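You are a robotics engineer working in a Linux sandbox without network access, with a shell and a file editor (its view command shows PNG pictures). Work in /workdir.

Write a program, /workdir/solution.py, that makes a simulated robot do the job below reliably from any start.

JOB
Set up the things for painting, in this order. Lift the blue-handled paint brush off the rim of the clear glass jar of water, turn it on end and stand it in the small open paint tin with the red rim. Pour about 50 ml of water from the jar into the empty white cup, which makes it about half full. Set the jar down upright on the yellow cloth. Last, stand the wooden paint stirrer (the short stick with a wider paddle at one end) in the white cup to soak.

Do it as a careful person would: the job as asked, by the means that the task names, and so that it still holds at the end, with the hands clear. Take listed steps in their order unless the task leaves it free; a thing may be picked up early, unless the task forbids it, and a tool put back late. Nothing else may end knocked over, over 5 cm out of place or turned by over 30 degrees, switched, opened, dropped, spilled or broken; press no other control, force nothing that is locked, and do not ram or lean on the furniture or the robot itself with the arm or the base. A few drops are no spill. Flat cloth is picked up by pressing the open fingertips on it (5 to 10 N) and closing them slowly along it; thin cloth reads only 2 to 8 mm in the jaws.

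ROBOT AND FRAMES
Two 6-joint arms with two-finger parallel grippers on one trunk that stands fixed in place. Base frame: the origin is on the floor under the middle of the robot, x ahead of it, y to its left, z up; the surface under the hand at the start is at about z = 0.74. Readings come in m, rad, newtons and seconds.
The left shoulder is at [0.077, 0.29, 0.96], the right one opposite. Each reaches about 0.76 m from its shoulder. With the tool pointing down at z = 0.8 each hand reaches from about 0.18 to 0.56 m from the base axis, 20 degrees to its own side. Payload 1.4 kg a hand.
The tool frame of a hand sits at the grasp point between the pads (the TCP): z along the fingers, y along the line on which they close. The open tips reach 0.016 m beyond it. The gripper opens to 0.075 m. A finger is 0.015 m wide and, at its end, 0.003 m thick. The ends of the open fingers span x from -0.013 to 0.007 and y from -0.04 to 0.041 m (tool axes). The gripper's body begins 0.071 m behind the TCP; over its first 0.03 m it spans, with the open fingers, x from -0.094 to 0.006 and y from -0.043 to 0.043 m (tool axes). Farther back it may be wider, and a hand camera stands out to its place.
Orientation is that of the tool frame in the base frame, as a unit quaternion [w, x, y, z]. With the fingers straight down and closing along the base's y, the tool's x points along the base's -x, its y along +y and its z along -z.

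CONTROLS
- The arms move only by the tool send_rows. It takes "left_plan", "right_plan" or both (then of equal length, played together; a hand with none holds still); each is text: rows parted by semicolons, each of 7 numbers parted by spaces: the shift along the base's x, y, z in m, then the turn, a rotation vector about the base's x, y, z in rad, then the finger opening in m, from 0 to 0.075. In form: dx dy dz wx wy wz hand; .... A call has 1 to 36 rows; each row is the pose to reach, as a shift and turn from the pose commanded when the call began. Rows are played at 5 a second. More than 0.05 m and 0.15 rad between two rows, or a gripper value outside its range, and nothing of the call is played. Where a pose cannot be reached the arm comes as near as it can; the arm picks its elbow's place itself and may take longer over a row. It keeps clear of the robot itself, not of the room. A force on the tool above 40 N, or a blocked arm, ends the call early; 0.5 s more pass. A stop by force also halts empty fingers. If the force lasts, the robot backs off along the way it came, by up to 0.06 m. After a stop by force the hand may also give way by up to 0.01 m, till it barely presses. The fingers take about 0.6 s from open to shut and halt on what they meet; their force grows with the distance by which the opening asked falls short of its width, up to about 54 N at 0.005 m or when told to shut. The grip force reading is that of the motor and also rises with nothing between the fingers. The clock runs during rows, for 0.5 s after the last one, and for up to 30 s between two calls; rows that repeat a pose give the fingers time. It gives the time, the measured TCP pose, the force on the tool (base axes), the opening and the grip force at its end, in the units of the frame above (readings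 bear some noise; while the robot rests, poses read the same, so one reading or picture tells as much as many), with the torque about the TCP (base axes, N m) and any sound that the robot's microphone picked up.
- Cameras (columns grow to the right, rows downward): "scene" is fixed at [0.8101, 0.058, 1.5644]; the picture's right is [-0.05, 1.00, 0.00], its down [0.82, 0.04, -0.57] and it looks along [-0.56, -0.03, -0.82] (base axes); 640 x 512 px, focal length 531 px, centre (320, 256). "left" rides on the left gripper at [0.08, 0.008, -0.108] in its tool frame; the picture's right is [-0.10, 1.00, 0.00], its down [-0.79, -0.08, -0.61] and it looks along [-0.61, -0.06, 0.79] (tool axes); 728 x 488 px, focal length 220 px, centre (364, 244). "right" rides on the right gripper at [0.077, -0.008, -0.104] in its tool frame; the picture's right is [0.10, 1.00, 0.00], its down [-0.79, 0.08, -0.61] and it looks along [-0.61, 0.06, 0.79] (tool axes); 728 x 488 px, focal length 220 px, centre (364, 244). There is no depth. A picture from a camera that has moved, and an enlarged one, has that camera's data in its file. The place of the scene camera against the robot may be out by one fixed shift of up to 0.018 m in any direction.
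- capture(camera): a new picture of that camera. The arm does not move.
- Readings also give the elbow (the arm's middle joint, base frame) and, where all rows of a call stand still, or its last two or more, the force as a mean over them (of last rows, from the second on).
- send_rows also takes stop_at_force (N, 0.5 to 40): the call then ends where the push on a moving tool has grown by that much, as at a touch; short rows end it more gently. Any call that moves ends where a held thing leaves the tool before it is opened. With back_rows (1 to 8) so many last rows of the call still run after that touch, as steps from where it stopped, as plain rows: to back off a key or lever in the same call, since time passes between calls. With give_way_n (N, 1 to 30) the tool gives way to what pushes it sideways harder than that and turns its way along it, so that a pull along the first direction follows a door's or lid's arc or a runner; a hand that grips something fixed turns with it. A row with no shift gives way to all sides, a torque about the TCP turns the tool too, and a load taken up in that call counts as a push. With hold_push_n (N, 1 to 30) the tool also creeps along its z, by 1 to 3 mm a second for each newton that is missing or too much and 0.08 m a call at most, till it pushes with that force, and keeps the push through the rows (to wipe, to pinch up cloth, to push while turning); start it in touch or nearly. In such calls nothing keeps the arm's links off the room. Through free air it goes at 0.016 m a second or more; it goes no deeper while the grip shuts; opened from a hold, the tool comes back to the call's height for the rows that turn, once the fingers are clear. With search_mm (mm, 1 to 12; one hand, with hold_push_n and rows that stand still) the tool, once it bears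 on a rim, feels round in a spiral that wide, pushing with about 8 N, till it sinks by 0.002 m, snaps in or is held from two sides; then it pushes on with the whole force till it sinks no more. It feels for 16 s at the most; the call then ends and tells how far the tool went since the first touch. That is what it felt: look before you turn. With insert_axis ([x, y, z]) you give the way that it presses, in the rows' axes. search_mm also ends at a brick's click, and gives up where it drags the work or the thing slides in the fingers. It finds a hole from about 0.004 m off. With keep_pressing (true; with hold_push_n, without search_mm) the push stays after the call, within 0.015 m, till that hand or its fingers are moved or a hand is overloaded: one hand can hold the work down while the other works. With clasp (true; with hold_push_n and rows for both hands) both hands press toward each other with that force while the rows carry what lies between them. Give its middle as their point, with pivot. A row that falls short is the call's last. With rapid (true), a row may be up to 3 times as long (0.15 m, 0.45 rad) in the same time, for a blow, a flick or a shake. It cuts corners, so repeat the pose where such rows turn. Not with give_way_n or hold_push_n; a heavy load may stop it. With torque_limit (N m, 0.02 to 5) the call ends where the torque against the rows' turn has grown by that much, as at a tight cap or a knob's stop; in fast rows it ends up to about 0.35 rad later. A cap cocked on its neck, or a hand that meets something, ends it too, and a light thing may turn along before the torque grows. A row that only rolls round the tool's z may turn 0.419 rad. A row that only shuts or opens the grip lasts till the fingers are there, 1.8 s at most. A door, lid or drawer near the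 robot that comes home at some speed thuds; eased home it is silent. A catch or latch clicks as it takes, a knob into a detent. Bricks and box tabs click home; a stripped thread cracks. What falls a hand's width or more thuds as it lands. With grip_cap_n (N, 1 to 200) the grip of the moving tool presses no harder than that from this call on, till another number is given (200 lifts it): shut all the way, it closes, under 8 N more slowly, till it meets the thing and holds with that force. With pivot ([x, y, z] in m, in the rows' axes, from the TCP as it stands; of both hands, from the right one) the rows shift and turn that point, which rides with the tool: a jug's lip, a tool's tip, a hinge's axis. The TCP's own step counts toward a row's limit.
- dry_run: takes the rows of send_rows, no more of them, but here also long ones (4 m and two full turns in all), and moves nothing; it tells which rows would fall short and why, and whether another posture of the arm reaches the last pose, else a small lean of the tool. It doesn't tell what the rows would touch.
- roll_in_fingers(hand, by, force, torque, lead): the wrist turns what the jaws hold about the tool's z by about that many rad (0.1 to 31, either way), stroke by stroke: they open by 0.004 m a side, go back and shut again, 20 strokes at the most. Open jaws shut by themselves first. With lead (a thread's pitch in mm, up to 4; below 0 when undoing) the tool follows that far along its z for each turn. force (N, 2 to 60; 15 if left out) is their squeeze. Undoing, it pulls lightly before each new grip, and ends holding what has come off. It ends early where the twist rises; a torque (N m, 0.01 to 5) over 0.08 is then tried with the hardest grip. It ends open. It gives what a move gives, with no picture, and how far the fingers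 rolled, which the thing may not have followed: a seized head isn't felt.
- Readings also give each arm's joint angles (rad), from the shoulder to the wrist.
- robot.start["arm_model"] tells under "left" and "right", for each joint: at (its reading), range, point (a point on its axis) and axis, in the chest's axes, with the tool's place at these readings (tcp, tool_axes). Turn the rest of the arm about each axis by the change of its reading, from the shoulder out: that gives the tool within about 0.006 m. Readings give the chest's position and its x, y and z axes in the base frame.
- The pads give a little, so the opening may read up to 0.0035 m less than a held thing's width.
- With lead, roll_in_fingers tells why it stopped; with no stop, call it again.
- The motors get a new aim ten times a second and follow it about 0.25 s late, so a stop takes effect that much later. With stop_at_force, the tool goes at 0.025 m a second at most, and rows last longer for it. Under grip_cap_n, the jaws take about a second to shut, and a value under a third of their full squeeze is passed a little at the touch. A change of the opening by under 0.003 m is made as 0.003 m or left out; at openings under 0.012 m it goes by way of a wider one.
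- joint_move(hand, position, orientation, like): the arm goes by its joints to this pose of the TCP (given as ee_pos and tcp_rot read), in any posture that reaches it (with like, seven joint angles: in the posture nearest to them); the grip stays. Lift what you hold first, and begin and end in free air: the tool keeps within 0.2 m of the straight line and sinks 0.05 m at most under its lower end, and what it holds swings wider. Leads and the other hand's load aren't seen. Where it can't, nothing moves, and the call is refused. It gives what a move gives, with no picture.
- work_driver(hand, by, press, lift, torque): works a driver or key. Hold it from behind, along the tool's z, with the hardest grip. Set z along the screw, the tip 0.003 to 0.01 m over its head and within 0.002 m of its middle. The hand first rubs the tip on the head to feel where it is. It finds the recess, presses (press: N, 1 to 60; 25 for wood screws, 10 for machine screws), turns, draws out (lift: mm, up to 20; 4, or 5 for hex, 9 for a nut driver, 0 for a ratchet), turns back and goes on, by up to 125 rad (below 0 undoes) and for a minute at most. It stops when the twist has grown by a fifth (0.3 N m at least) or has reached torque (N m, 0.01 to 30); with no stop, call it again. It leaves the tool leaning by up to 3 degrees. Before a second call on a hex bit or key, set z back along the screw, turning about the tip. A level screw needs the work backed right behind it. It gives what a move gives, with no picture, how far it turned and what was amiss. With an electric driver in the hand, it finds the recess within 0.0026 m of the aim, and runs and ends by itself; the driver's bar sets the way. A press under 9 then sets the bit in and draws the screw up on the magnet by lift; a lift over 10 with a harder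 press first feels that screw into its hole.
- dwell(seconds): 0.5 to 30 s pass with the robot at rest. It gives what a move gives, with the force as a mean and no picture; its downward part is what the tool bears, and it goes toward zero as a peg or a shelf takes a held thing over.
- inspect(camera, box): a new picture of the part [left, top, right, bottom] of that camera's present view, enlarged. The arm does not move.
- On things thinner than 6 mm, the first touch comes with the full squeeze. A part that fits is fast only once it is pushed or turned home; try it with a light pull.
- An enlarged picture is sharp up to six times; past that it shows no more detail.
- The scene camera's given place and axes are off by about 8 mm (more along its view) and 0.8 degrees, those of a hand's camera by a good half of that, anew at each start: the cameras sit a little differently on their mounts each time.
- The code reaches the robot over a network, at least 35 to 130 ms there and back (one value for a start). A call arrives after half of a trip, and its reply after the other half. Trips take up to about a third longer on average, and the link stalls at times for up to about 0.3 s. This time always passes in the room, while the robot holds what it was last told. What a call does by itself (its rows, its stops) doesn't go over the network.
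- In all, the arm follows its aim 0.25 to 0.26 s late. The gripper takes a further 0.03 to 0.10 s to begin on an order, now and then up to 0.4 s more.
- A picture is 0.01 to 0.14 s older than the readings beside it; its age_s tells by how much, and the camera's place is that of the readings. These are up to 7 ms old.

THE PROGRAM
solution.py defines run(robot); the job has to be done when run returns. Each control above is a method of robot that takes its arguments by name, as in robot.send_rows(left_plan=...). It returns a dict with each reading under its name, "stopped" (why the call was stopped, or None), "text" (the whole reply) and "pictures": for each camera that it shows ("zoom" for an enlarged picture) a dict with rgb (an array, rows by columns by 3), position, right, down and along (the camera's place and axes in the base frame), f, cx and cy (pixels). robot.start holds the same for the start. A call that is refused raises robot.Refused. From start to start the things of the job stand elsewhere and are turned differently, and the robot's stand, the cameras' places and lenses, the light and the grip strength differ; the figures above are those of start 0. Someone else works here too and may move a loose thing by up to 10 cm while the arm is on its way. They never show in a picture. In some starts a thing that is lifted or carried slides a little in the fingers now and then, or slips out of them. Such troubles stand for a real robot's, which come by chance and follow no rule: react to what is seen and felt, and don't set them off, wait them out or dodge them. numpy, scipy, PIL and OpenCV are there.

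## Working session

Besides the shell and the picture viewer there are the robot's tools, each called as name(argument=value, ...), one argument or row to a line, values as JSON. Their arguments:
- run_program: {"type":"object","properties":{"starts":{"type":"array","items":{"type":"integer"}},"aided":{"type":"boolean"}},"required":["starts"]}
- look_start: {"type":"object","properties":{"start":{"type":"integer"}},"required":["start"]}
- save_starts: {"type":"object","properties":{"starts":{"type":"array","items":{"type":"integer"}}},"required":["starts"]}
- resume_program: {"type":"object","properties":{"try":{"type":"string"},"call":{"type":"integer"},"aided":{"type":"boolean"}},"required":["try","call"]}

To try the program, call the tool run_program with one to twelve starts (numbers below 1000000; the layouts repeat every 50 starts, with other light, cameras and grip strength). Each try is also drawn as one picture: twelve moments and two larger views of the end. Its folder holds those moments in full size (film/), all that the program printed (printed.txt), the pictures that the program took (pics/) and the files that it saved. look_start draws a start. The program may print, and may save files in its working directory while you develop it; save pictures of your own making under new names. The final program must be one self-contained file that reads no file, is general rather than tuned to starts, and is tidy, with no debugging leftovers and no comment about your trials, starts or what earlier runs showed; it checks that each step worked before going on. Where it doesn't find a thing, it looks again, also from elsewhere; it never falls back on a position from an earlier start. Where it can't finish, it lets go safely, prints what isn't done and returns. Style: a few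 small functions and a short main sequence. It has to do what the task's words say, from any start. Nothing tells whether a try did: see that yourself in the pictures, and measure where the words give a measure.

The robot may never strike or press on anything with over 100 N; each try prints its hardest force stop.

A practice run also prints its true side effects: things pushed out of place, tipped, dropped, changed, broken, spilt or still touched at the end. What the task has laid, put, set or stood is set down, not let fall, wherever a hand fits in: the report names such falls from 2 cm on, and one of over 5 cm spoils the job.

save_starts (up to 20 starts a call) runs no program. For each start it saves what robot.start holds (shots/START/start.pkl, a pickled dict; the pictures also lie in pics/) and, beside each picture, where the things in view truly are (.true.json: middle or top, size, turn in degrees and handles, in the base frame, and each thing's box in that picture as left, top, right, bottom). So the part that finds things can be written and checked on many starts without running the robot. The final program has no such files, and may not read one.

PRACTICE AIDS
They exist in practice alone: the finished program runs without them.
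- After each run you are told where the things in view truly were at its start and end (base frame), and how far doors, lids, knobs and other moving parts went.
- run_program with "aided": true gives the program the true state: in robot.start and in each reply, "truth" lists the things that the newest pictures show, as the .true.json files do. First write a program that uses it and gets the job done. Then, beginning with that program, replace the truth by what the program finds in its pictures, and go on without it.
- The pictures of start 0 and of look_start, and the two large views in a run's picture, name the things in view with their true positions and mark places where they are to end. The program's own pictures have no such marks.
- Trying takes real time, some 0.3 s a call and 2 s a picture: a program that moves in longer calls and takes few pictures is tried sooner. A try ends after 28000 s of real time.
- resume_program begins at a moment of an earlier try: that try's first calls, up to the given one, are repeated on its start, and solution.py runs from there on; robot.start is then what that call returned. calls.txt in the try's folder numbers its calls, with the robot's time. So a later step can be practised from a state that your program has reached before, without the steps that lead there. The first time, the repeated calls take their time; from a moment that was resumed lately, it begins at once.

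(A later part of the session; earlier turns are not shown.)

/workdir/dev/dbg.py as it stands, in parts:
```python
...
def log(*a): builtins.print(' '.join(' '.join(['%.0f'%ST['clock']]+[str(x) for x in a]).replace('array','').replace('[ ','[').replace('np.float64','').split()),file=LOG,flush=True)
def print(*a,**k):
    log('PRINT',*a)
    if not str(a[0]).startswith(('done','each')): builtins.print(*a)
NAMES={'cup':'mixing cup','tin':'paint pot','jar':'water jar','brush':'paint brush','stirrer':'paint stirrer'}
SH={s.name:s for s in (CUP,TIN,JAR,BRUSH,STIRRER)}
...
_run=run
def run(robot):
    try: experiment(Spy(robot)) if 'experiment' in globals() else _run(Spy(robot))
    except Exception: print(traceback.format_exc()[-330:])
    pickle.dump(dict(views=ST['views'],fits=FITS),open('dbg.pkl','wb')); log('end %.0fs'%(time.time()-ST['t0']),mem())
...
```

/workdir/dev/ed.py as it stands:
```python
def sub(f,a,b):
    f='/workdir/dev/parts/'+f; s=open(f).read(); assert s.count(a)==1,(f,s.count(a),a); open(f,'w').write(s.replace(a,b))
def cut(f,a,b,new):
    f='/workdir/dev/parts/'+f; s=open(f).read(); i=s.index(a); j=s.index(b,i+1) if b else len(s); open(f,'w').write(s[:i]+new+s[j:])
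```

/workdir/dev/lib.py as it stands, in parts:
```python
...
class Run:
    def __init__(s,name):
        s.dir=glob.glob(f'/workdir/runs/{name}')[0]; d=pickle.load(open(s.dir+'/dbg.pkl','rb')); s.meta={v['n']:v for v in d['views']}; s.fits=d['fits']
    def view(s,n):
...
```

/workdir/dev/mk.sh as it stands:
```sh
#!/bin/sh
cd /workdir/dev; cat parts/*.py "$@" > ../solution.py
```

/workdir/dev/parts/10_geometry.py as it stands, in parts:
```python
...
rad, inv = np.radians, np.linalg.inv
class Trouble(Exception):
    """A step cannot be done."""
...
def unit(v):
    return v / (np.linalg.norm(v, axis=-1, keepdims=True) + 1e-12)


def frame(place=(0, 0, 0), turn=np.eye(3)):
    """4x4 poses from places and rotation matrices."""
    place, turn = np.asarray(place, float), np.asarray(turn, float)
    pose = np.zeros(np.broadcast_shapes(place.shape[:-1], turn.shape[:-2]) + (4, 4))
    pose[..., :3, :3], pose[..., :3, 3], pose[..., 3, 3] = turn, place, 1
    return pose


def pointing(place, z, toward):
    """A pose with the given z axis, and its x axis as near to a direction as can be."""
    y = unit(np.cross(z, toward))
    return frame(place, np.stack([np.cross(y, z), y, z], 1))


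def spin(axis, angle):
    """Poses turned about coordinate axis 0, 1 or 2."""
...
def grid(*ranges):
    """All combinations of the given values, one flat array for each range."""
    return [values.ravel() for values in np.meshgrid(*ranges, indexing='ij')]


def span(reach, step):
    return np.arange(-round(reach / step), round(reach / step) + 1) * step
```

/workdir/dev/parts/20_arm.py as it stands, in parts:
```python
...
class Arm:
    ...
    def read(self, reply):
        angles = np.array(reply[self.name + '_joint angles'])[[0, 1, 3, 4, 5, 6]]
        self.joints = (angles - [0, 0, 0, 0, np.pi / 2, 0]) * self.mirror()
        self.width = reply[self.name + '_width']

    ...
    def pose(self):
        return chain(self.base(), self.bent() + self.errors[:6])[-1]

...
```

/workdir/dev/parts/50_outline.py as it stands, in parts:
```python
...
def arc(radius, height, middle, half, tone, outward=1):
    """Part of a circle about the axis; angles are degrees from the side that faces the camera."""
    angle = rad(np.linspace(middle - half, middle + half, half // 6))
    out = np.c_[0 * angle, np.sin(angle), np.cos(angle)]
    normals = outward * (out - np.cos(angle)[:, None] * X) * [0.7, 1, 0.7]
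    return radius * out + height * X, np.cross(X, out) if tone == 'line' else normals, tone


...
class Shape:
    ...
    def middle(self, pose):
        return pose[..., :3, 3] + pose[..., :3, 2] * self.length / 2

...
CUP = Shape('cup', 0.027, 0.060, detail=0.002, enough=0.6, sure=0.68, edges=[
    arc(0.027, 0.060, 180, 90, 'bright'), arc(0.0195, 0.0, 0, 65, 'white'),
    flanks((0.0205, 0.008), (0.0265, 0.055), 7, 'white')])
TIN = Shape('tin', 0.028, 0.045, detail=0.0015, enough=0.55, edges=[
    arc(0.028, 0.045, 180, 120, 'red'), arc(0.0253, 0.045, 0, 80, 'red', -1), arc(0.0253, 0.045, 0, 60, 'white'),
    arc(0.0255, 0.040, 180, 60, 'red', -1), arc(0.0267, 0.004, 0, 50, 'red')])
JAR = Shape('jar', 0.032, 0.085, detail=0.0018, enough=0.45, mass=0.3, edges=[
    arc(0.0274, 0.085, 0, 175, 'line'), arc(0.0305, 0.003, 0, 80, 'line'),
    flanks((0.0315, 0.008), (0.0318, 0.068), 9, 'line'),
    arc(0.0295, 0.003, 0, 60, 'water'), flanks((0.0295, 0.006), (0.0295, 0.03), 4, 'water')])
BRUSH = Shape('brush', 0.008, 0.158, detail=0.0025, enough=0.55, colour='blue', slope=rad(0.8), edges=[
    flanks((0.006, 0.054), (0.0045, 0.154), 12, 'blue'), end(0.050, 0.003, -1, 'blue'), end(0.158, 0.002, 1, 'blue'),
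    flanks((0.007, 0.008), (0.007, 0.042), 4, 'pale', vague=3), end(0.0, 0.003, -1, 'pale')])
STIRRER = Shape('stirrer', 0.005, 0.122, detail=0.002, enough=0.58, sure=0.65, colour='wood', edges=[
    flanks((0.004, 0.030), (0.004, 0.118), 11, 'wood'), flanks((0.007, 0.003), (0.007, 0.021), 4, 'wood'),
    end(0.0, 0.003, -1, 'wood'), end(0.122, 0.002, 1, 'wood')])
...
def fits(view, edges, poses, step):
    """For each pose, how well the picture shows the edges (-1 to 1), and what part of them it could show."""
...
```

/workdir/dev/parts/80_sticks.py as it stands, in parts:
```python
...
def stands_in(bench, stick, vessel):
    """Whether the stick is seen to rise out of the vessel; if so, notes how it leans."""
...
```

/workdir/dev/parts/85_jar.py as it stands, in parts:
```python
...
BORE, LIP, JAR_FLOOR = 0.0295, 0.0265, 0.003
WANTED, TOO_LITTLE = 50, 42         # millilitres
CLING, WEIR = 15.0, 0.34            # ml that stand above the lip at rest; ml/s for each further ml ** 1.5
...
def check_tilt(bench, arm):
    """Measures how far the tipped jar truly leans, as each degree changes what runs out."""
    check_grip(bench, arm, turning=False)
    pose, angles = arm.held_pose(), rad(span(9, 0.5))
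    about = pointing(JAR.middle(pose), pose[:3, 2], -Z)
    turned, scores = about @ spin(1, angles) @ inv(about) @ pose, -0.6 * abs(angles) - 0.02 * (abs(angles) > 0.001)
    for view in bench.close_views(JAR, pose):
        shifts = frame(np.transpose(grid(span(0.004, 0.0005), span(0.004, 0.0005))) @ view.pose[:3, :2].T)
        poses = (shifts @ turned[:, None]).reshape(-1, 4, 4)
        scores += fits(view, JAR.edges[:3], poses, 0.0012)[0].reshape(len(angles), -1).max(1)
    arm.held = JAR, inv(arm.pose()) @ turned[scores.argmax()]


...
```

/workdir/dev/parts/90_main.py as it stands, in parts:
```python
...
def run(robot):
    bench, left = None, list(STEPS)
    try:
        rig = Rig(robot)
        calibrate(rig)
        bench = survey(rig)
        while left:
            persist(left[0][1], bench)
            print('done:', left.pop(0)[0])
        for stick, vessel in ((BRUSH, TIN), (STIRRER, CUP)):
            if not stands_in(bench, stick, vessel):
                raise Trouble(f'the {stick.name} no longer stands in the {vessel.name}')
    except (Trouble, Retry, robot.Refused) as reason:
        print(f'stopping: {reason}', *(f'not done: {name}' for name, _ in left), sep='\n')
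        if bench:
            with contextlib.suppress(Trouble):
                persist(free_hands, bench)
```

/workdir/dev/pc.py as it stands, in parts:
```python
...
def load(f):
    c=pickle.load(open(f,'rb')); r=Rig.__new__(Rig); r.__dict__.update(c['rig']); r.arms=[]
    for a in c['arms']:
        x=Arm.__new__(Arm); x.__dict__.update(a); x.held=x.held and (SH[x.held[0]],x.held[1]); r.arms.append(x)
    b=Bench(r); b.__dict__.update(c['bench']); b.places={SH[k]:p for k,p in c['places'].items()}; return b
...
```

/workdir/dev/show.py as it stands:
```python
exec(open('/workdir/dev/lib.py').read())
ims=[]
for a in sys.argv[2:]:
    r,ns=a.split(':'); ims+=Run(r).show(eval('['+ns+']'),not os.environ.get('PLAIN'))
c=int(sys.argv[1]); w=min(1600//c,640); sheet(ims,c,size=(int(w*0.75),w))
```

run_program(
  starts=[48,148,90,237,91,92,95,96],
  aided=true,
)

```text
start 48: the program ran to its end; ended at 382 s after 316 calls; force stops 0; side effects: none; picture: runs/066_start48/film.png
truly, at the start (base frame, m): paint brush middle [0.52, 0.055, 0.83], turned -45.0 degrees; paint pot middle [0.375, 0.081, 0.763], turned 81.0 degrees; water jar middle [0.52, 0.053, 0.782], turned -45.0 degrees; mixing cup middle [0.511, -0.099, 0.77], turned 94.0 degrees; yellow duster middle [0.648, 0.232, 0.74], its own corners [[0.504, 0.235, 0.741], [0.64, 0.092, 0.741], [0.785, 0.228, 0.742], [0.65, 0.371, 0.741]], 100% lying open; paint stirrer middle [0.583, -0.21, 0.744], turned -41.0 degrees; stray screw middle [0.262, 0.394, 0.742], turned -66.0 degrees; spare floor panel middle [0.385, 0.385, 0.744], turned -45.0 degrees
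truly, at the end (base frame, m): paint brush middle [0.359, 0.074, 0.823], turned -110.0 degrees; paint pot middle [0.369, 0.08, 0.763], turned 84.0 degrees; water jar middle [0.652, 0.227, 0.783], turned 15.0 degrees; mixing cup middle [0.511, -0.099, 0.77], turned 94.0 degrees; yellow duster middle [0.648, 0.232, 0.74], its own corners [[0.504, 0.235, 0.741], [0.64, 0.092, 0.741], [0.785, 0.228, 0.742], [0.65, 0.371, 0.741]], 100% lying open; paint stirrer middle [0.525, -0.109, 0.797], turned 144.0 degrees; spare floor panel middle [0.385, 0.385, 0.744], turned -45.0 degrees; stray screw middle [0.407, 0.272, 0.742], turned 10.0 degrees
truly, parts that move: drill switch turns from 0 (shut) to 24 (open) degrees: -0 at the start, -0 to -0 on the way, -0 at the end
the brush has turned in the fingers; trying again
the cup holds about 51 ml

start 148: the program ran to its end; ended at 375 s after 309 calls; force stops 0; side effects: none; picture: runs/066_start148/film.png
truly, at the start (base frame, m): paint brush middle [0.52, 0.055, 0.83], turned -45.0 degrees; paint pot middle [0.375, 0.081, 0.763], turned 81.0 degrees; water jar middle [0.52, 0.053, 0.782], turned -45.0 degrees; mixing cup middle [0.511, -0.099, 0.77], turned 94.0 degrees; yellow duster middle [0.648, 0.232, 0.74], its own corners [[0.504, 0.235, 0.741], [0.64, 0.092, 0.741], [0.785, 0.228, 0.742], [0.649, 0.371, 0.741]], 100% lying open; paint stirrer middle [0.583, -0.21, 0.744], turned -41.0 degrees; stray screw middle [0.262, 0.394, 0.742], turned -66.0 degrees; spare floor panel middle [0.385, 0.386, 0.744], turned -45.0 degrees
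truly, at the end (base frame, m): paint brush middle [0.39, 0.092, 0.823], turned 45.0 degrees; paint pot middle [0.377, 0.082, 0.763], turned 82.0 degrees; water jar middle [0.654, 0.232, 0.783], turned 30.0 degrees; mixing cup middle [0.511, -0.099, 0.77], turned 94.0 degrees; yellow duster middle [0.648, 0.232, 0.74], its own corners [[0.504, 0.235, 0.741], [0.64, 0.092, 0.741], [0.785, 0.228, 0.742], [0.649, 0.371, 0.741]], 100% lying open; paint stirrer middle [0.525, -0.109, 0.797], turned 144.0 degrees; spare floor panel middle [0.385, 0.386, 0.744], turned -45.0 degrees; stray screw middle [0.407, 0.272, 0.742], turned 10.0 degrees; loading ramp middle [0.207, 0.528, 0.746], turned -45.0 degrees; plywood bracket blank middle [0.332, 0.552, 0.742], turned -58.0 degrees; sanding block middle [0.435, 0.527, 0.753], turned 43.0 degrees
truly, parts that move: drill switch turns from 0 (shut) to 24 (open) degrees: -0 at the start, -0 to -0 on the way, -0 at the end; charger start button slides from 0 (shut) to 2 (open) mm: -0 at the start, -0 to -0 on the way, -0 at the end
the cup holds about 50 ml

start 90: the program ran to its end; ended at 383 s after 313 calls; force stops 0; side effects: none; picture: runs/066_start90/film.png
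truly, at the start (base frame, m): paint brush middle [0.506, -0.029, 0.83], turned -90.0 degrees; paint pot middle [0.53, 0.224, 0.763], turned -148.0 degrees; water jar middle [0.505, -0.03, 0.782], turned -90.0 degrees; mixing cup middle [0.431, -0.145, 0.77], turned -165.0 degrees; yellow duster middle [0.723, 0.006, 0.74], its own corners [[0.623, 0.11, 0.741], [0.617, -0.088, 0.741], [0.816, -0.094, 0.742], [0.822, 0.103, 0.741]], 100% lying open; paint stirrer middle [0.362, -0.346, 0.744], turned 12.0 degrees; model skip middle [0.63, -0.145, 0.763], turned 0.0 degrees
truly, at the end (base frame, m): paint brush middle [0.535, 0.239, 0.823], turned -105.0 degrees; paint pot middle [0.53, 0.224, 0.763], turned -148.0 degrees; water jar middle [0.679, -0.019, 0.783], turned -75.0 degrees; mixing cup middle [0.432, -0.146, 0.77], turned -165.0 degrees; yellow duster middle [0.723, 0.006, 0.74], its own corners [[0.623, 0.11, 0.741], [0.617, -0.088, 0.741], [0.816, -0.094, 0.742], [0.822, 0.103, 0.741]], 100% lying open; paint stirrer middle [0.445, -0.157, 0.798], turned 137.0 degrees; near cab door middle [0.325, -0.695, 0.899], turned to 0.0 degrees (shut 0.0, open 80.0)
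truly, parts that move: near cab door turns from 0 (shut) to 80 (open) degrees: 0 at the start, 0 to 0 on the way, 0 at the end; drill switch turns from 0 (shut) to 24 (open) degrees: -0 at the start, -0 to -0 on the way, -0 at the end
the cup holds about 47 ml

start 237: the program ran to its end; ended at 422 s after 363 calls; force stops 0; side effects: none; picture: runs/066_start237/film.png
truly, at the start (base frame, m): paint brush middle [0.52, -0.016, 0.83], turned -45.0 degrees; paint pot middle [0.361, 0.014, 0.763], turned 86.0 degrees; water jar middle [0.52, -0.017, 0.782], turned -45.0 degrees; mixing cup middle [0.593, -0.078, 0.77], turned -70.0 degrees; yellow duster middle [0.648, 0.162, 0.74], its own corners [[0.504, 0.165, 0.741], [0.64, 0.021, 0.741], [0.785, 0.157, 0.742], [0.649, 0.301, 0.741]], 100% lying open; paint stirrer middle [0.604, -0.239, 0.744], turned -100.0 degrees; spare floor panel middle [0.385, 0.315, 0.744], turned -45.0 degrees; loading ramp middle [0.207, 0.458, 0.746], turned -45.0 degrees
truly, at the end (base frame, m): paint brush middle [0.367, 0.034, 0.823], turned 114.0 degrees; paint pot middle [0.364, 0.019, 0.763], turned 87.0 degrees; water jar middle [0.591, 0.167, 0.783], turned -45.0 degrees; mixing cup middle [0.592, -0.079, 0.77], turned -69.0 degrees; yellow duster middle [0.648, 0.162, 0.74], its own corners [[0.504, 0.165, 0.741], [0.64, 0.021, 0.741], [0.785, 0.157, 0.742], [0.649, 0.301, 0.741]], 100% lying open; paint stirrer middle [0.607, -0.087, 0.798], turned 147.0 degrees; stray screw middle [0.262, 0.323, 0.742], turned -66.0 degrees; loading ramp middle [0.207, 0.458, 0.746], turned -45.0 degrees; spare floor panel middle [0.385, 0.315, 0.744], turned -45.0 degrees; plywood bracket blank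 middle [0.332, 0.481, 0.742], turned -58.0 degrees; sanding block middle [0.435, 0.456, 0.753], turned 43.0 degrees; red bracket blank middle [0.307, 0.559, 0.742], turned -21.0 degrees; white bracket blank middle [0.23, 0.583, 0.742], turned -45.0 degrees; drill switch middle [0.418, 0.552, 0.754], turned to -0.0 degrees (shut 0.0, open 24.0); drill chuck middle [0.437, 0.649, 0.861], turned to 0.0 degrees (shut 0.0, open 360.0); drill feed handle middle [0.471, 0.68, 0.969], slid to -0.0 (shut 0.0, open 0.03)
truly, parts that move: drill switch turns from 0 (shut) to 24 (open) degrees: -0 at the start, -0 to -0 on the way, -0 at the end; drill chuck turns from 0 (shut) to 360 (open) degrees: 0 at the start, 0 to 0 on the way, 0 at the end; drill feed handle slides from 0 (shut) to 30 (open) mm: -0 at the start, -0 to -0 on the way, -0 at the end; charger start button slides from 0 (shut) to 2 (open) mm: -0 at the start, -0 to -0 on the way, -0 at the end
the cup holds about 55 ml
the stirrer is not where it was; trying again
the stirrer had to be laid where it is easier to take; trying again

start 91: the program ran to its end; ended at 352 s after 292 calls; force stops 0; side effects: none; picture: runs/066_start91/film.png
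truly, at the start (base frame, m): paint brush middle [0.406, 0.121, 0.83], turned -90.0 degrees; paint pot middle [0.423, 0.368, 0.763], turned -144.0 degrees; water jar middle [0.405, 0.12, 0.782], turned -90.0 degrees; mixing cup middle [0.405, 0.026, 0.77], turned 10.0 degrees; yellow duster middle [0.623, 0.156, 0.74], its own corners [[0.523, 0.26, 0.741], [0.517, 0.062, 0.741], [0.716, 0.056, 0.742], [0.722, 0.253, 0.741]], 100% lying open; paint stirrer middle [0.324, -0.112, 0.744], turned 93.0 degrees; model skip middle [0.53, 0.005, 0.763], turned 0.0 degrees; spare floor panel middle [0.545, 0.45, 0.744], turned -90.0 degrees; spare wheel middle [0.52, -0.245, 0.751], turned -90.0 degrees; model timber middle [0.585, -0.138, 0.747], turned -85.0 degrees; model timber middle [0.61, -0.075, 0.747], turned -104.0 degrees; model timber middle [0.6, -0.16, 0.747], turned -86.0 degrees
truly, at the end (base frame, m): paint brush middle [0.435, 0.381, 0.823], turned 55.0 degrees; paint pot middle [0.425, 0.369, 0.763], turned -143.0 degrees; water jar middle [0.623, 0.137, 0.783], turned -30.0 degrees; mixing cup middle [0.405, 0.026, 0.77], turned 10.0 degrees; yellow duster middle [0.623, 0.156, 0.74], its own corners [[0.523, 0.26, 0.741], [0.517, 0.062, 0.741], [0.716, 0.056, 0.742], [0.722, 0.253, 0.741]], 100% lying open; paint stirrer middle [0.42, 0.018, 0.798], turned 149.0 degrees; near cab door middle [0.225, -0.545, 0.899], turned to 0.0 degrees (shut 0.0, open 80.0); far cab door middle [0.399, -0.545, 0.899], turned to 0.0 degrees (shut 0.0, open 80.0); model truck middle [0.312, -0.757, 0.885], turned -90.0 degrees; truck front wheels middle [0.312, -0.565, 0.783], turned to -0.0 degrees (shut 0.0, open 360.0); spare wheel middle [0.52, -0.245, 0.751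], turned -90.0 degrees; green battery middle [0.53, -0.35, 0.75], turned -86.0 degrees; stray screw middle [0.491, -0.181, 0.742], turned 20.0 degrees
truly, parts that move: far cab door turns from 0 (shut) to 80 (open) degrees: 0 at the start, 0 to 0 on the way, 0 at the end; near cab door turns from 0 (shut) to 80 (open) degrees: 0 at the start, 0 to 0 on the way, 0 at the end; drill switch turns from 0 (shut) to 24 (open) degrees: -0 at the start, -0 to -0 on the way, -0 at the end; truck front wheels turns from 0 (shut) to 360 (open) degrees: -0 at the start, -0 to -0 on the way, -0 at the end
the cup holds about 48 ml

start 92: the program ran to its end; ended at 389 s after 341 calls; force stops 0; side effects: none; picture: runs/066_start92/film.png
truly, at the start (base frame, m): paint brush middle [0.506, -0.029, 0.83], turned -90.0 degrees; paint pot middle [0.404, 0.174, 0.763], turned 31.0 degrees; water jar middle [0.505, -0.03, 0.782], turned -90.0 degrees; mixing cup middle [0.504, -0.135, 0.77], turned 33.0 degrees; yellow duster middle [0.723, 0.006, 0.74], its own corners [[0.623, 0.11, 0.741], [0.617, -0.088, 0.741], [0.816, -0.094, 0.742], [0.822, 0.103, 0.741]], 100% lying open; paint stirrer middle [0.353, -0.184, 0.744], turned 37.0 degrees; stray screw middle [0.582, -0.207, 0.742], turned -106.0 degrees; model skip middle [0.63, -0.145, 0.763], turned 0.0 degrees
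truly, at the end (base frame, m): paint brush middle [0.417, 0.192, 0.823], turned 57.0 degrees; paint pot middle [0.409, 0.176, 0.763], turned 32.0 degrees; water jar middle [0.681, -0.014, 0.783], turned -61.0 degrees; mixing cup middle [0.503, -0.136, 0.77], turned 33.0 degrees; yellow duster middle [0.723, 0.006, 0.74], its own corners [[0.623, 0.11, 0.741], [0.617, -0.088, 0.741], [0.816, -0.094, 0.742], [0.822, 0.103, 0.741]], 100% lying open; paint stirrer middle [0.504, -0.118, 0.797], turned -91.0 degrees; near cab door middle [0.325, -0.695, 0.899], turned to 0.0 degrees (shut 0.0, open 80.0)
truly, parts that move: near cab door turns from 0 (shut) to 80 (open) degrees: 0 at the start, 0 to 0 on the way, 0 at the end
the cup holds about 52 ml
the stirrer is not where it was; trying again

start 95: the program ran to its end; ended at 367 s after 304 calls; force stops 0; side effects: none; picture: runs/066_start95/film.png
truly, at the start (base frame, m): paint brush middle [0.406, 0.021, 0.83], turned -90.0 degrees; paint pot middle [0.37, 0.125, 0.763], turned -123.0 degrees; water jar middle [0.405, 0.02, 0.782], turned -90.0 degrees; mixing cup middle [0.39, -0.058, 0.77], turned -14.0 degrees; yellow duster middle [0.623, 0.056, 0.74], its own corners [[0.523, 0.16, 0.741], [0.517, -0.038, 0.741], [0.716, -0.044, 0.742], [0.722, 0.153, 0.741]], 100% lying open; paint stirrer middle [0.335, -0.195, 0.744], turned -85.0 degrees; stray screw middle [0.482, -0.157, 0.742], turned -106.0 degrees; model skip middle [0.53, -0.095, 0.763], turned 0.0 degrees; loading ramp middle [0.52, 0.577, 0.746], turned -90.0 degrees; spare floor panel middle [0.545, 0.35, 0.744], turned -90.0 degrees; model timber middle [0.585, -0.238, 0.747], turned -85.0 degrees;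 spare wheel middle [0.52, -0.345, 0.751], turned -90.0 degrees
truly, at the end (base frame, m): paint brush middle [0.37, 0.145, 0.823], turned 135.0 degrees; paint pot middle [0.371, 0.13, 0.763], turned -123.0 degrees; water jar middle [0.585, 0.033, 0.783], turned -148.0 degrees; mixing cup middle [0.39, -0.058, 0.77], turned -14.0 degrees; yellow duster middle [0.623, 0.056, 0.74], its own corners [[0.523, 0.16, 0.741], [0.517, -0.038, 0.741], [0.716, -0.044, 0.742], [0.722, 0.153, 0.741]], 100% lying open; paint stirrer middle [0.382, -0.074, 0.797], turned 65.0 degrees; near cab door middle [0.225, -0.645, 0.899], turned to 0.0 degrees (shut 0.0, open 80.0); far cab door middle [0.399, -0.645, 0.899], turned to 0.0 degrees (shut 0.0, open 80.0); spare wheel middle [0.52, -0.345, 0.751], turned -90.0 degrees; stray screw middle [0.482, -0.157, 0.742], turned -106.0 degrees; model truck middle [0.312, -0.857, 0.885], turned -90.0 degrees; green battery middle [0.53, -0.45, 0.75], turned -86.0 degrees; spare floor panel middle [0.545, 0.35, 0.744], turned -90.0 degrees
truly, parts that move: far cab door turns from 0 (shut) to 80 (open) degrees: 0 at the start, 0 to 0 on the way, 0 at the end; near cab door turns from 0 (shut) to 80 (open) degrees: 0 at the start, 0 to 0 on the way, 0 at the end
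the cup holds about 76 ml

start 96: the program ran to its end; ended at 362 s after 327 calls; force stops 0; side effects: none; picture: runs/066_start96/film.png
truly, at the start (base frame, m): paint brush middle [0.456, 0.021, 0.83], turned -90.0 degrees; paint pot middle [0.448, 0.284, 0.763], turned -166.0 degrees; water jar middle [0.455, 0.02, 0.782], turned -90.0 degrees; mixing cup middle [0.473, -0.134, 0.77], turned 168.0 degrees; yellow duster middle [0.673, 0.056, 0.74], its own corners [[0.573, 0.16, 0.741], [0.567, -0.038, 0.741], [0.766, -0.044, 0.742], [0.772, 0.153, 0.741]], 100% lying open; paint stirrer middle [0.385, -0.346, 0.744], turned 171.0 degrees; stray screw middle [0.53, 0.255, 0.742], turned -35.0 degrees; model skip middle [0.58, -0.095, 0.763], turned 0.0 degrees; spare floor panel middle [0.595, 0.35, 0.744], turned -90.0 degrees
truly, at the end (base frame, m): paint brush middle [0.434, 0.268, 0.823], turned -78.0 degrees; paint pot middle [0.441, 0.278, 0.763], turned -164.0 degrees; water jar middle [0.633, 0.017, 0.783], turned -120.0 degrees; mixing cup middle [0.473, -0.134, 0.77], turned 168.0 degrees; yellow duster middle [0.673, 0.056, 0.74], its own corners [[0.573, 0.16, 0.741], [0.567, -0.038, 0.741], [0.766, -0.044, 0.742], [0.772, 0.153, 0.741]], 100% lying open; paint stirrer middle [0.491, -0.137, 0.798], turned 162.0 degrees; near cab door middle [0.275, -0.645, 0.899], turned to 0.0 degrees (shut 0.0, open 80.0); far cab door middle [0.449, -0.645, 0.899], turned to 0.0 degrees (shut 0.0, open 80.0); stray screw middle [0.53, 0.255, 0.742], turned -35.0 degrees; stray screw middle [0.541, -0.281, 0.742], turned 20.0 degrees
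truly, parts that move: near cab door turns from 0 (shut) to 80 (open) degrees: 0 at the start, 0 to 0 on the way, 0 at the end; far cab door turns from 0 (shut) to 80 (open) degrees: 0 at the start, 0 to 0 on the way, 0 at the end; truck front wheels turns from 0 (shut) to 360 (open) degrees: -0 at the start, -0 to -0 on the way, -0 at the end
the cup holds about 52 ml
the stirrer is not where it was; trying again
```

```bash
cd /workdir/runs; grep -n "gauge\|stroke\|LIP\|water_in\|fit jar\|best_jar\|grip #\|PRINT" 066_start95/log.txt | cut -c1-165 | sed -n '8,40p'
```

```text
88:196 fit jar v113 0.77/2.8 (s73/10 l82/10 r87/8) d [1. 0.4 0. ] 0 tilt 0 err [7.8 -1. 0.5] 0 0.74
89:196 gauge #160 [133.3 33.2 134.6 43. 133.3 50.8] (5s)
90:196 best_jar_grasp #163 ('right', ([33.4, 39.9, 104.2, 7.4, -37.7, -47.6]), 'down 45') (4s)
92:211 fit jar v122 0.72/2.3 (s71/6 l82/10 r69/7) d [0.5 1.1 0. ] 0 tilt 0 err [8.3 0.1 0.5] 0 0.74
93:211 fit jar v122 0.73/2.3 (s71/6 l82/10 r70/7) d [0. 0.6 0. ] 0 tilt 0 err [7.9 -0.5 0.5] 0 0.74
95:215 fit jar v125 0.74/2.2 (s71/5 l82/10 r74/7) d [0.8 -0. 0. ] 0 tilt 0 err [8.7 -0.5 0.5] 0 0.74
96:215 fit jar v125 0.74/2.2 (s71/5 l82/10 r73/7) d [0.5 -0.5 0. ] 0 tilt 0 err [8.4 -1. 0.5] 0 0.74
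98:222 grip #175 w62.3 (4s)
107:241 fit jar v134 0.60/1.8 (s63/7 l64/4 r56/8) d [-1. -0.9 2. ] 0 tilt 0 err [8.4 -2. 1. ] 1 0.834
108:241 fit jar v134 0.60/1.8 (s63/7 l69/3 r57/8) d [-1. -0.4 1.8] 0 tilt 0 err [8.4 -1.5 0.9] 1 0.834
109:241 fit jar v134 0.56/1.9 (s63/7 l67/4 r49/8) d [0.6 -1.6 1.1] 2 tilt 2 err [9.2 -1.9 0.1] 1 0.834
110:241 gauge #191 [134.6 24.8 65.6 24.1 134. 48.3] (8s)
111:241 stroke #191 ((133.7), 50, ([48.6, 71. ]), 25) (0s)
112:249 LIP 23 rows tilt 46.7 47 est [8.5 0.4 46.1] true [6.3 -0.7 45.7]
113:249 fit jar v140 0.69/1.7 (s62/1 l53/9 r75/7) d [-0.1 -1.4 -2.1] 0 tilt 47 err [9.8 -4.2 -0.8] 47 0.784
114:249 fit jar v140 0.72/1.6 (s58/1 l58/8 r77/8) d [0.4 -0.7 -2.1] 0 tilt 47 err [10.2 -3.5 -0.8] 47 0.784
115:249 LIP checked tilt 40.7 47 est [8.3 -0.7 49.1] true [5.1 -0.7 49.9]
119:255 LIP 7 rows tilt 48.5 54 est [2.7 -0.3 41. ] true [2.3 0.2 42.2]
120:261 LIP 26 rows tilt 43.0 49 est [1.5 0.3 47. ] true [0.7 0.9 48. ]
121:269 gauge #209 [66.3 30.3 50.6 41.4 54.7 51.1] (7s)
122:269 water_in_cup #212 ((75.95883147654618), 155) (9s)
123:269 PRINT the cup holds about 76 ml
126:269 PRINT done: pour 50 ml of water into the cup
128:279 fit jar v158 0.64/1.6 (s65/3 l74/5 r62/8) d [-3. -0.2 -0.5] 0 tilt 2 err [7.8 -1.7 -1.7] 7 0.77
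129:279 fit jar v158 0.69/1.6 (s66/3 l66/5 r71/7) d [-3.8 -2.5 3.3] 0 tilt 2 err [7. -4. 2.1] 7 0.77
130:279 fit jar v158 0.65/1.7 (s60/4 l78/5 r65/8) d [-4.9 -2.8 1.4] 5 tilt 6 err [8.9 -2.6 -0. ] 7 0.77
134:290 grip #228 w70.1 (11s)
135:291 grip #229 w75.0 (4s)
136:299 fit jar v164 0.64/2.9 (s59/10 l80/9 r71/10) d [-5.2 -2.2 0.1] 0 tilt 1 err [8.7 -1. -0.4] 0 0.74
137:299 fit jar v164 0.64/2.9 (s59/10 l80/9 r71/10) d [-5.2 -2.3 0.1] 0 tilt 1 err [8.6 -1.2 -0.4] 0 0.74
141:299 PRINT done: set the jar on the cloth
154:318 grip #254 w20.2 (2s)
156:322 grip #258 w6.0 (3s)
```

```bash
cd /workdir/dev; export OMP_NUM_THREADS=1; cat > ct.py <<'E'
exec(open('/workdir/dev/lib.py').read())
import re
out=[]
for d in sorted(glob.glob('/workdir/runs/0[3-6]*_*')):
    if not os.path.exists(d+'/log.txt') or not os.path.exists(d+'/dbg.pkl'): continue
    L=open(d+'/log.txt').read(); r=Run(d.split('/')[-1])
    for f in r.fits:
        if f['shape']!='jar' or not f.get('truth') or f['truth']['tilt']<30 or f['spread'][0]!=0.002: continue
        n=f['views'][-1]+1; ns=[k for k in range(n,n+len(f['views'])) if k in r.meta]
        V=[r.view(k) for k in f['views']]; pose=f['pose']; angles=rad(span(9,0.5)); about=pointing(JAR.middle(pose),pose[:3,2],-Z)
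        turned=about@spin(1,angles)@inv(about)@pose; S=[]; N=[]
        for view in V:
            shifts=frame(np.transpose(grid(span(0.004,0.0005),span(0.004,0.0005)))@view.pose[:3,:2].T); poses=(shifts@turned[:,None]).reshape(-1,4,4)
            s,seen=fits(view,JAR.edges[:3],poses,0.0012); S.append(s.reshape(len(angles),-1).max(1)); N.append(seen.mean())
        out.append(dict(run=d.split('/')[-1],views=f['views'],cams=[v.cam for v in V],pose=pose,tilts=np.degrees(np.arccos(turned[:,2,2])),true=f['truth']['tilt'],S=np.array(S),seen=N,tools=f['tools']))
pickle.dump(out,open('ct.pkl','wb')); A=span(9,.5)
print(len(out))
for o in out:
    sc=o['S'].sum(0)-0.6*abs(rad(A))-0.02*(A!=0); k=sc.argmax(); e0=o['tilts'][18]-o['true']; e1=o['tilts'][k]-o['true']
    if abs(e0)>1.6 or A[k]: print(o['run'],o['views'][0],'before %.1f after %.1f'%(e0,e1),'each',[(c[0],round(float(o['tilts'][s.argmax()]-o['true'])),round(float(s.max()),2),round(float(s[18]),2)) for c,s in zip(o['cams'],o['S'])])
E
python3 ct.py; python3 show.py 3 '066_start95:140,141,142'
```

```text
86
034_start75 133 before 1.7 after 0.7 each [('s', 7, 0.28, 0.24), ('l', 0, 0.42, 0.38), ('r', 1, 0.49, 0.47)]
034_start76 134 before 2.6 after 1.1 each [('s', 5, 0.17, 0.16), ('l', 4, 0.35, 0.34), ('r', 0, 0.54, 0.46)]
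034_start76 158 before 6.5 after 0.5 each [('s', 3, 0.24, 0.22), ('l', 0, 0.34, 0.24), ('r', -1, 0.54, 0.38)]
034_start77 131 before 1.9 after -0.1 each [('s', 5, 0.09, 0.08), ('l', 0, 0.48, 0.46), ('r', -1, 0.49, 0.39)]
034_start80 133 before 0.9 after 0.4 each [('s', 5, 0.11, 0.09), ('l', 0, 0.36, 0.34), ('r', 0, 0.51, 0.5)]
035_start83 124 before -0.7 after 0.8 each [('s', 4, 0.25, 0.12), ('l', 0, 0.62, 0.6), ('r', -9, 0.39, 0.35)]
037_start59 133 before -0.2 after 0.3 each [('s', -2, 0.31, 0.31), ('l', 3, 0.34, 0.29), ('r', 0, 0.49, 0.49)]
040_start101 135 before 0.2 after -1.3 each [('s', -5, 0.44, 0.37), ('l', -1, 0.47, 0.45), ('r', 0, 0.45, 0.45)]
041_start107 43 before 1.2 after -0.3 each [('s', -1, 0.28, 0.23), ('l', 1, 0.37, 0.37), ('r', 0, 0.52, 0.48)]
045_start124 127 before 0.4 after 1.9 each [('s', 1, 0.29, 0.28), ('l', 8, 0.36, 0.25), ('r', 2, 0.59, 0.57)]
045_start127 141 before 0.1 after -0.4 each [('s', 0, 0.31, 0.3), ('l', 0, 0.49, 0.49), ('r', -1, 0.54, 0.5)]
066_start237 142 before -0.2 after -1.2 each [('s', -1, 0.38, 0.38), ('l', -1, 0.33, 0.31), ('r', -2, 0.47, 0.44)]
066_start95 140 before -0.3 after -6.3 each [('s', -8, 0.14, 0.04), ('l', -9, 0.47, 0.45), ('r', -6, 0.48, 0.47)]
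```

View /workdir/dev/m0.png

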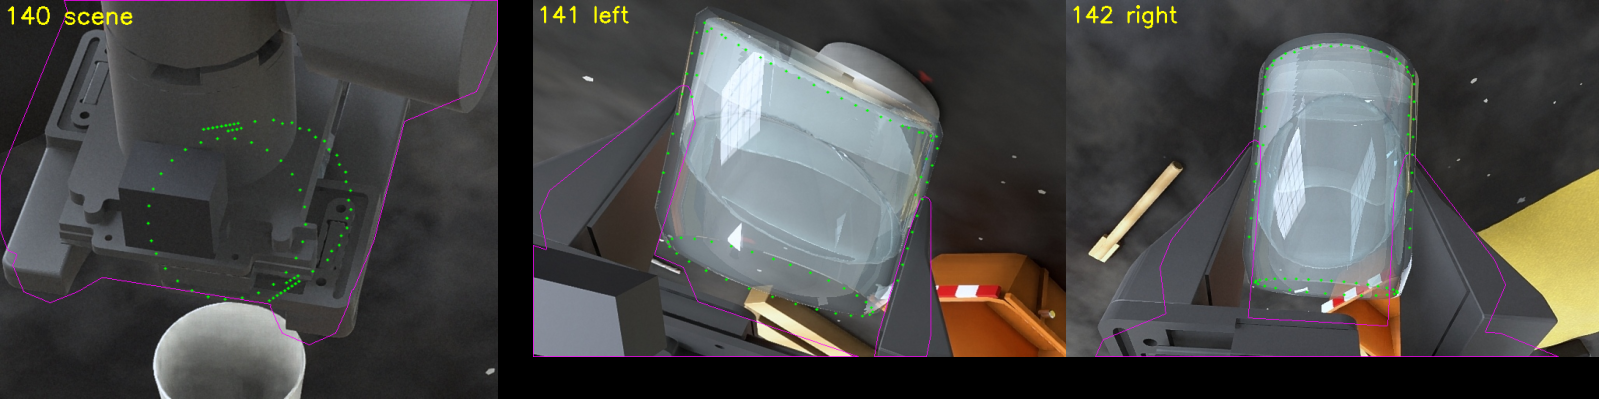

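```bash
cd /workdir/dev; export OMP_NUM_THREADS=1; cat > ct2.py <<'E'
exec(open('/workdir/dev/lib.py').read())
import re
out=pickle.load(open('ct.pkl','rb')); part=int(sys.argv[1]); res=[]
def surface(view,pose,water):
    axis=pose[:3,2]; across=unit(np.cross(view.eye-pose[:3,3],axis)); B=np.stack([axis,across,np.cross(axis,across)])
    pts,dirs,_=arc(BORE,0,0,177,'line'); up=B@Z
    pts[:,0]=-(pts@up)/up[0]+JAR_FLOOR+1e-6*water/(np.pi*BORE**2); dirs[:,0]=-(dirs@up)/up[0]
    keep=(pts[:,0]<0.071)&(pts[:,0]>0.005)
    return pts[keep],unit(dirs[keep]),'line'
for o in out[part::2]:
    r=Run(o['run']); L=open(r.dir+'/log.txt').read(); W=[float(x) for x in re.findall(r'stroke #\d+ \(\(?([\d.]+)',L)]
    same=[p for p in out if p['run']==o['run']]; k=[p['views'][0] for p in same].index(o['views'][0])
    if len(W)!=len(same): continue
    V=[r.view(n) for n in o['views']]; pose=o['pose']; about=pointing(JAR.middle(pose),pose[:3,2],-Z); A=span(12,1)
    turned=about@spin(1,rad(A))@inv(about)@pose; S=np.zeros((len(V),len(A),2,2,289))
    for i,view in enumerate(V):
        shifts=frame(np.transpose(grid(span(0.004,0.0005),span(0.004,0.0005)))@view.pose[:3,:2].T)
        S[i,:,0]=np.swapaxes(fits(view,JAR.edges[:3],(shifts@turned[:,None]).reshape(-1,4,4),0.0012).reshape(2,len(A),-1),0,1)
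        for j,p in enumerate(turned): S[i,j,1]=fits(view,[surface(view,p,W[k])],shifts@p,0.001)
    res.append(dict(o,S2=S.astype(np.float32),err=np.degrees(np.arccos(turned[:,2,2]))-o['true'],water=W[k]))
pickle.dump(res,open(f'ct2_{part}.pkl','wb'))
E
time (python3 ct2.py 0 & python3 ct2.py 1; wait); cat > ct3.py <<'E'
import pickle,numpy as np
R=sum((pickle.load(open(f'ct2_{p}.pkl','rb')) for p in (0,1)),[]); print(len(R))
def ev(w,minseen,slope,step,show=0):
    E={d:[] for d in (0,-3,3,-6,6)}
    for o in R:
        S=o['S2']; c=(S[:,:,0,0]+w*S[:,:,1,0]).max(-1); seen=S[:,:,0,1].mean((1,2)); c=c[seen>minseen].sum(0)+0*o['err']
        for d in E:
            k0=12 if d==0 else abs(o['err']-d).argmin(); a=np.arange(25)-k0
            k=np.where(abs(a)<=9,c-slope*abs(np.radians(a))-step*(a!=0),-9).argmax(); E[d].append(o['err'][k])
            if show and d==0 and abs(o['err'][k])>1.5: print('  ',o['run'],'%.1f -> %.1f'%(o['err'][12],o['err'][k]),o['water'])
    print(w,minseen,slope,step,' | '.join('%d: rms %.2f max %.1f >2.5:%d'%(d,np.sqrt(np.mean(np.square(e))),np.abs(e).max(),(np.abs(e)>2.5).sum()) for d,e in E.items()))
for a in [(0,0,.6,.02),(0,.3,.6,.02),(0,.3,.6,.04),(.5,.3,.6,.02),(1,.3,.6,.02),(1,.3,.6,.05),(2,.3,1,.05)]: ev(*a)
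ev(1,.3,.6,.05,1)
E
python3 ct3.py
```

```text
57
0 0 0.6 0.02 0: rms 0.98 max 6.3 >2.5:1 | -3: rms 1.41 max 6.3 >2.5:4 | 3: rms 1.29 max 6.3 >2.5:2 | -6: rms 2.46 max 8.2 >2.5:7 | 6: rms 1.05 max 4.4 >2.5:1
0 0.3 0.6 0.02 0: rms 0.52 max 1.8 >2.5:0 | -3: rms 1.08 max 3.3 >2.5:2 | 3: rms 0.97 max 3.4 >2.5:1 | -6: rms 2.49 max 8.2 >2.5:7 | 6: rms 1.04 max 4.4 >2.5:1
0 0.3 0.6 0.04 0: rms 0.52 max 1.8 >2.5:0 | -3: rms 1.33 max 3.3 >2.5:6 | 3: rms 0.97 max 3.4 >2.5:1 | -6: rms 2.75 max 8.2 >2.5:9 | 6: rms 1.04 max 4.4 >2.5:1
0.5 0.3 0.6 0.02 0: rms 0.91 max 3.2 >2.5:1 | -3: rms 1.58 max 3.4 >2.5:11 | 3: rms 1.04 max 3.2 >2.5:1 | -6: rms 1.51 max 6.3 >2.5:4 | 6: rms 1.04 max 3.2 >2.5:1
1 0.3 0.6 0.02 0: rms 1.30 max 3.2 >2.5:5 | -3: rms 1.69 max 3.8 >2.5:11 | 3: rms 1.34 max 3.2 >2.5:5 | -6: rms 2.23 max 6.4 >2.5:10 | 6: rms 1.34 max 3.2 >2.5:5
1 0.3 0.6 0.05 0: rms 1.20 max 3.2 >2.5:4 | -3: rms 1.93 max 3.4 >2.5:19 | 3: rms 1.34 max 3.2 >2.5:5 | -6: rms 2.55 max 6.4 >2.5:12 | 6: rms 1.34 max 3.2 >2.5:5
2 0.3 1 0.05 0: rms 2.08 max 8.2 >2.5:8 | -3: rms 2.70 max 8.2 >2.5:27 | 3: rms 2.19 max 6.4 >2.5:11 | -6: rms 3.86 max 8.2 >2.5:25 | 6: rms 2.11 max 6.5 >2.5:12
   038_start111 -0.1 -> -2.1 133.3
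   040_start101 0.2 -> -2.8 132.6
   042_start118 0.1 -> -1.9 133.3
   065_start48 0.8 -> -3.2 133.3
   065_start98 -0.4 -> -2.4 134.5
   066_start91 0.3 -> -2.7 134.5
   038_start112 -0.0 -> -2.0 132.6
   040_start106 0.5 -> -2.5 133.2
   045_start129 -0.1 -> -2.1 133.9
   066_start96 -0.2 -> -2.2 133.3
1 0.3 0.6 0.05 0: rms 1.20 max 3.2 >2.5:4 | -3: rms 1.93 max 3.4 >2.5:19 | 3: rms 1.34 max 3.2 >2.5:5 | -6: rms 2.55 max 6.4 >2.5:12 | 6: rms 1.34 max 3.2 >2.5:5
real	0m27.486s
user	0m52.229s
sys	0m0.415s
```

```bash
cd /workdir/dev; python3 - <<'E'
import pickle,numpy as np
out=pickle.load(open('ct.pkl','rb')); A=np.arange(-18,19)*.5
for ms in (0,.2,.3,.4,.5):
    E=np.array([o['tilts'][(o['S'][np.array(o['seen'])>ms].sum(0)-0.6*abs(np.radians(A))-0.02*(A!=0)).argmax()]-o['true'] for o in out]); print(ms,'rms %.2f'%np.sqrt((E**2).mean()),np.sort(abs(E))[-4:].round(1))
print([np.round(o['seen'],2) for o in out if o['run']=='066_start95'])
from ed import *
sub('85_jar.py','''        scores += fits(view, JAR.edges[:3], poses, 0.0012)[0].reshape(len(angles), -1).max(1)
''','''        totals, seen = fits(view, JAR.edges[:3], poses, 0.0012)
        if seen.mean() > 0.3:
            scores += totals.reshape(len(angles), -1).max(1)
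''')
sub('85_jar.py','WANTED, TOO_LITTLE = 50, 42         # millilitres','WANTED, TOO_LITTLE, TOO_MUCH = 50, 42, 62       # millilitres')
sub('90_main.py','''        for stick, vessel in ((BRUSH, TIN), (STIRRER, CUP)):
            if not stands_in(bench, stick, vessel):
                raise Trouble(f'the {stick.name} no longer stands in the {vessel.name}')
''','''        check_result(bench)
''')
sub('90_main.py','''def run(robot):''','''def check_result(bench):
    for stick, vessel in ((BRUSH, TIN), (STIRRER, CUP)):
        if not stands_in(bench, stick, vessel):
            raise Trouble(f'the {stick.name} no longer stands in the {vessel.name}')
    if bench.poured > TOO_MUCH:
        raise Trouble(f'the cup has got {bench.poured:.0f} ml instead of {WANTED}')


def run(robot):''')
E
cp -r parts parts_bak12; ./mk.sh dbg.py
```

```text
0 rms 0.87 [1.2 1.3 1.9 6.3]
0.2 rms 0.55 [1.2 1.2 1.3 1.9]
0.3 rms 0.55 [1.2 1.2 1.3 1.9]
0.4 rms 0.52 [1.2 1.2 1.2 1.3]
0.5 rms 0.50 [1.2 1.2 1.2 1.3]
[array([0.06, 0.84, 0.74])]
```

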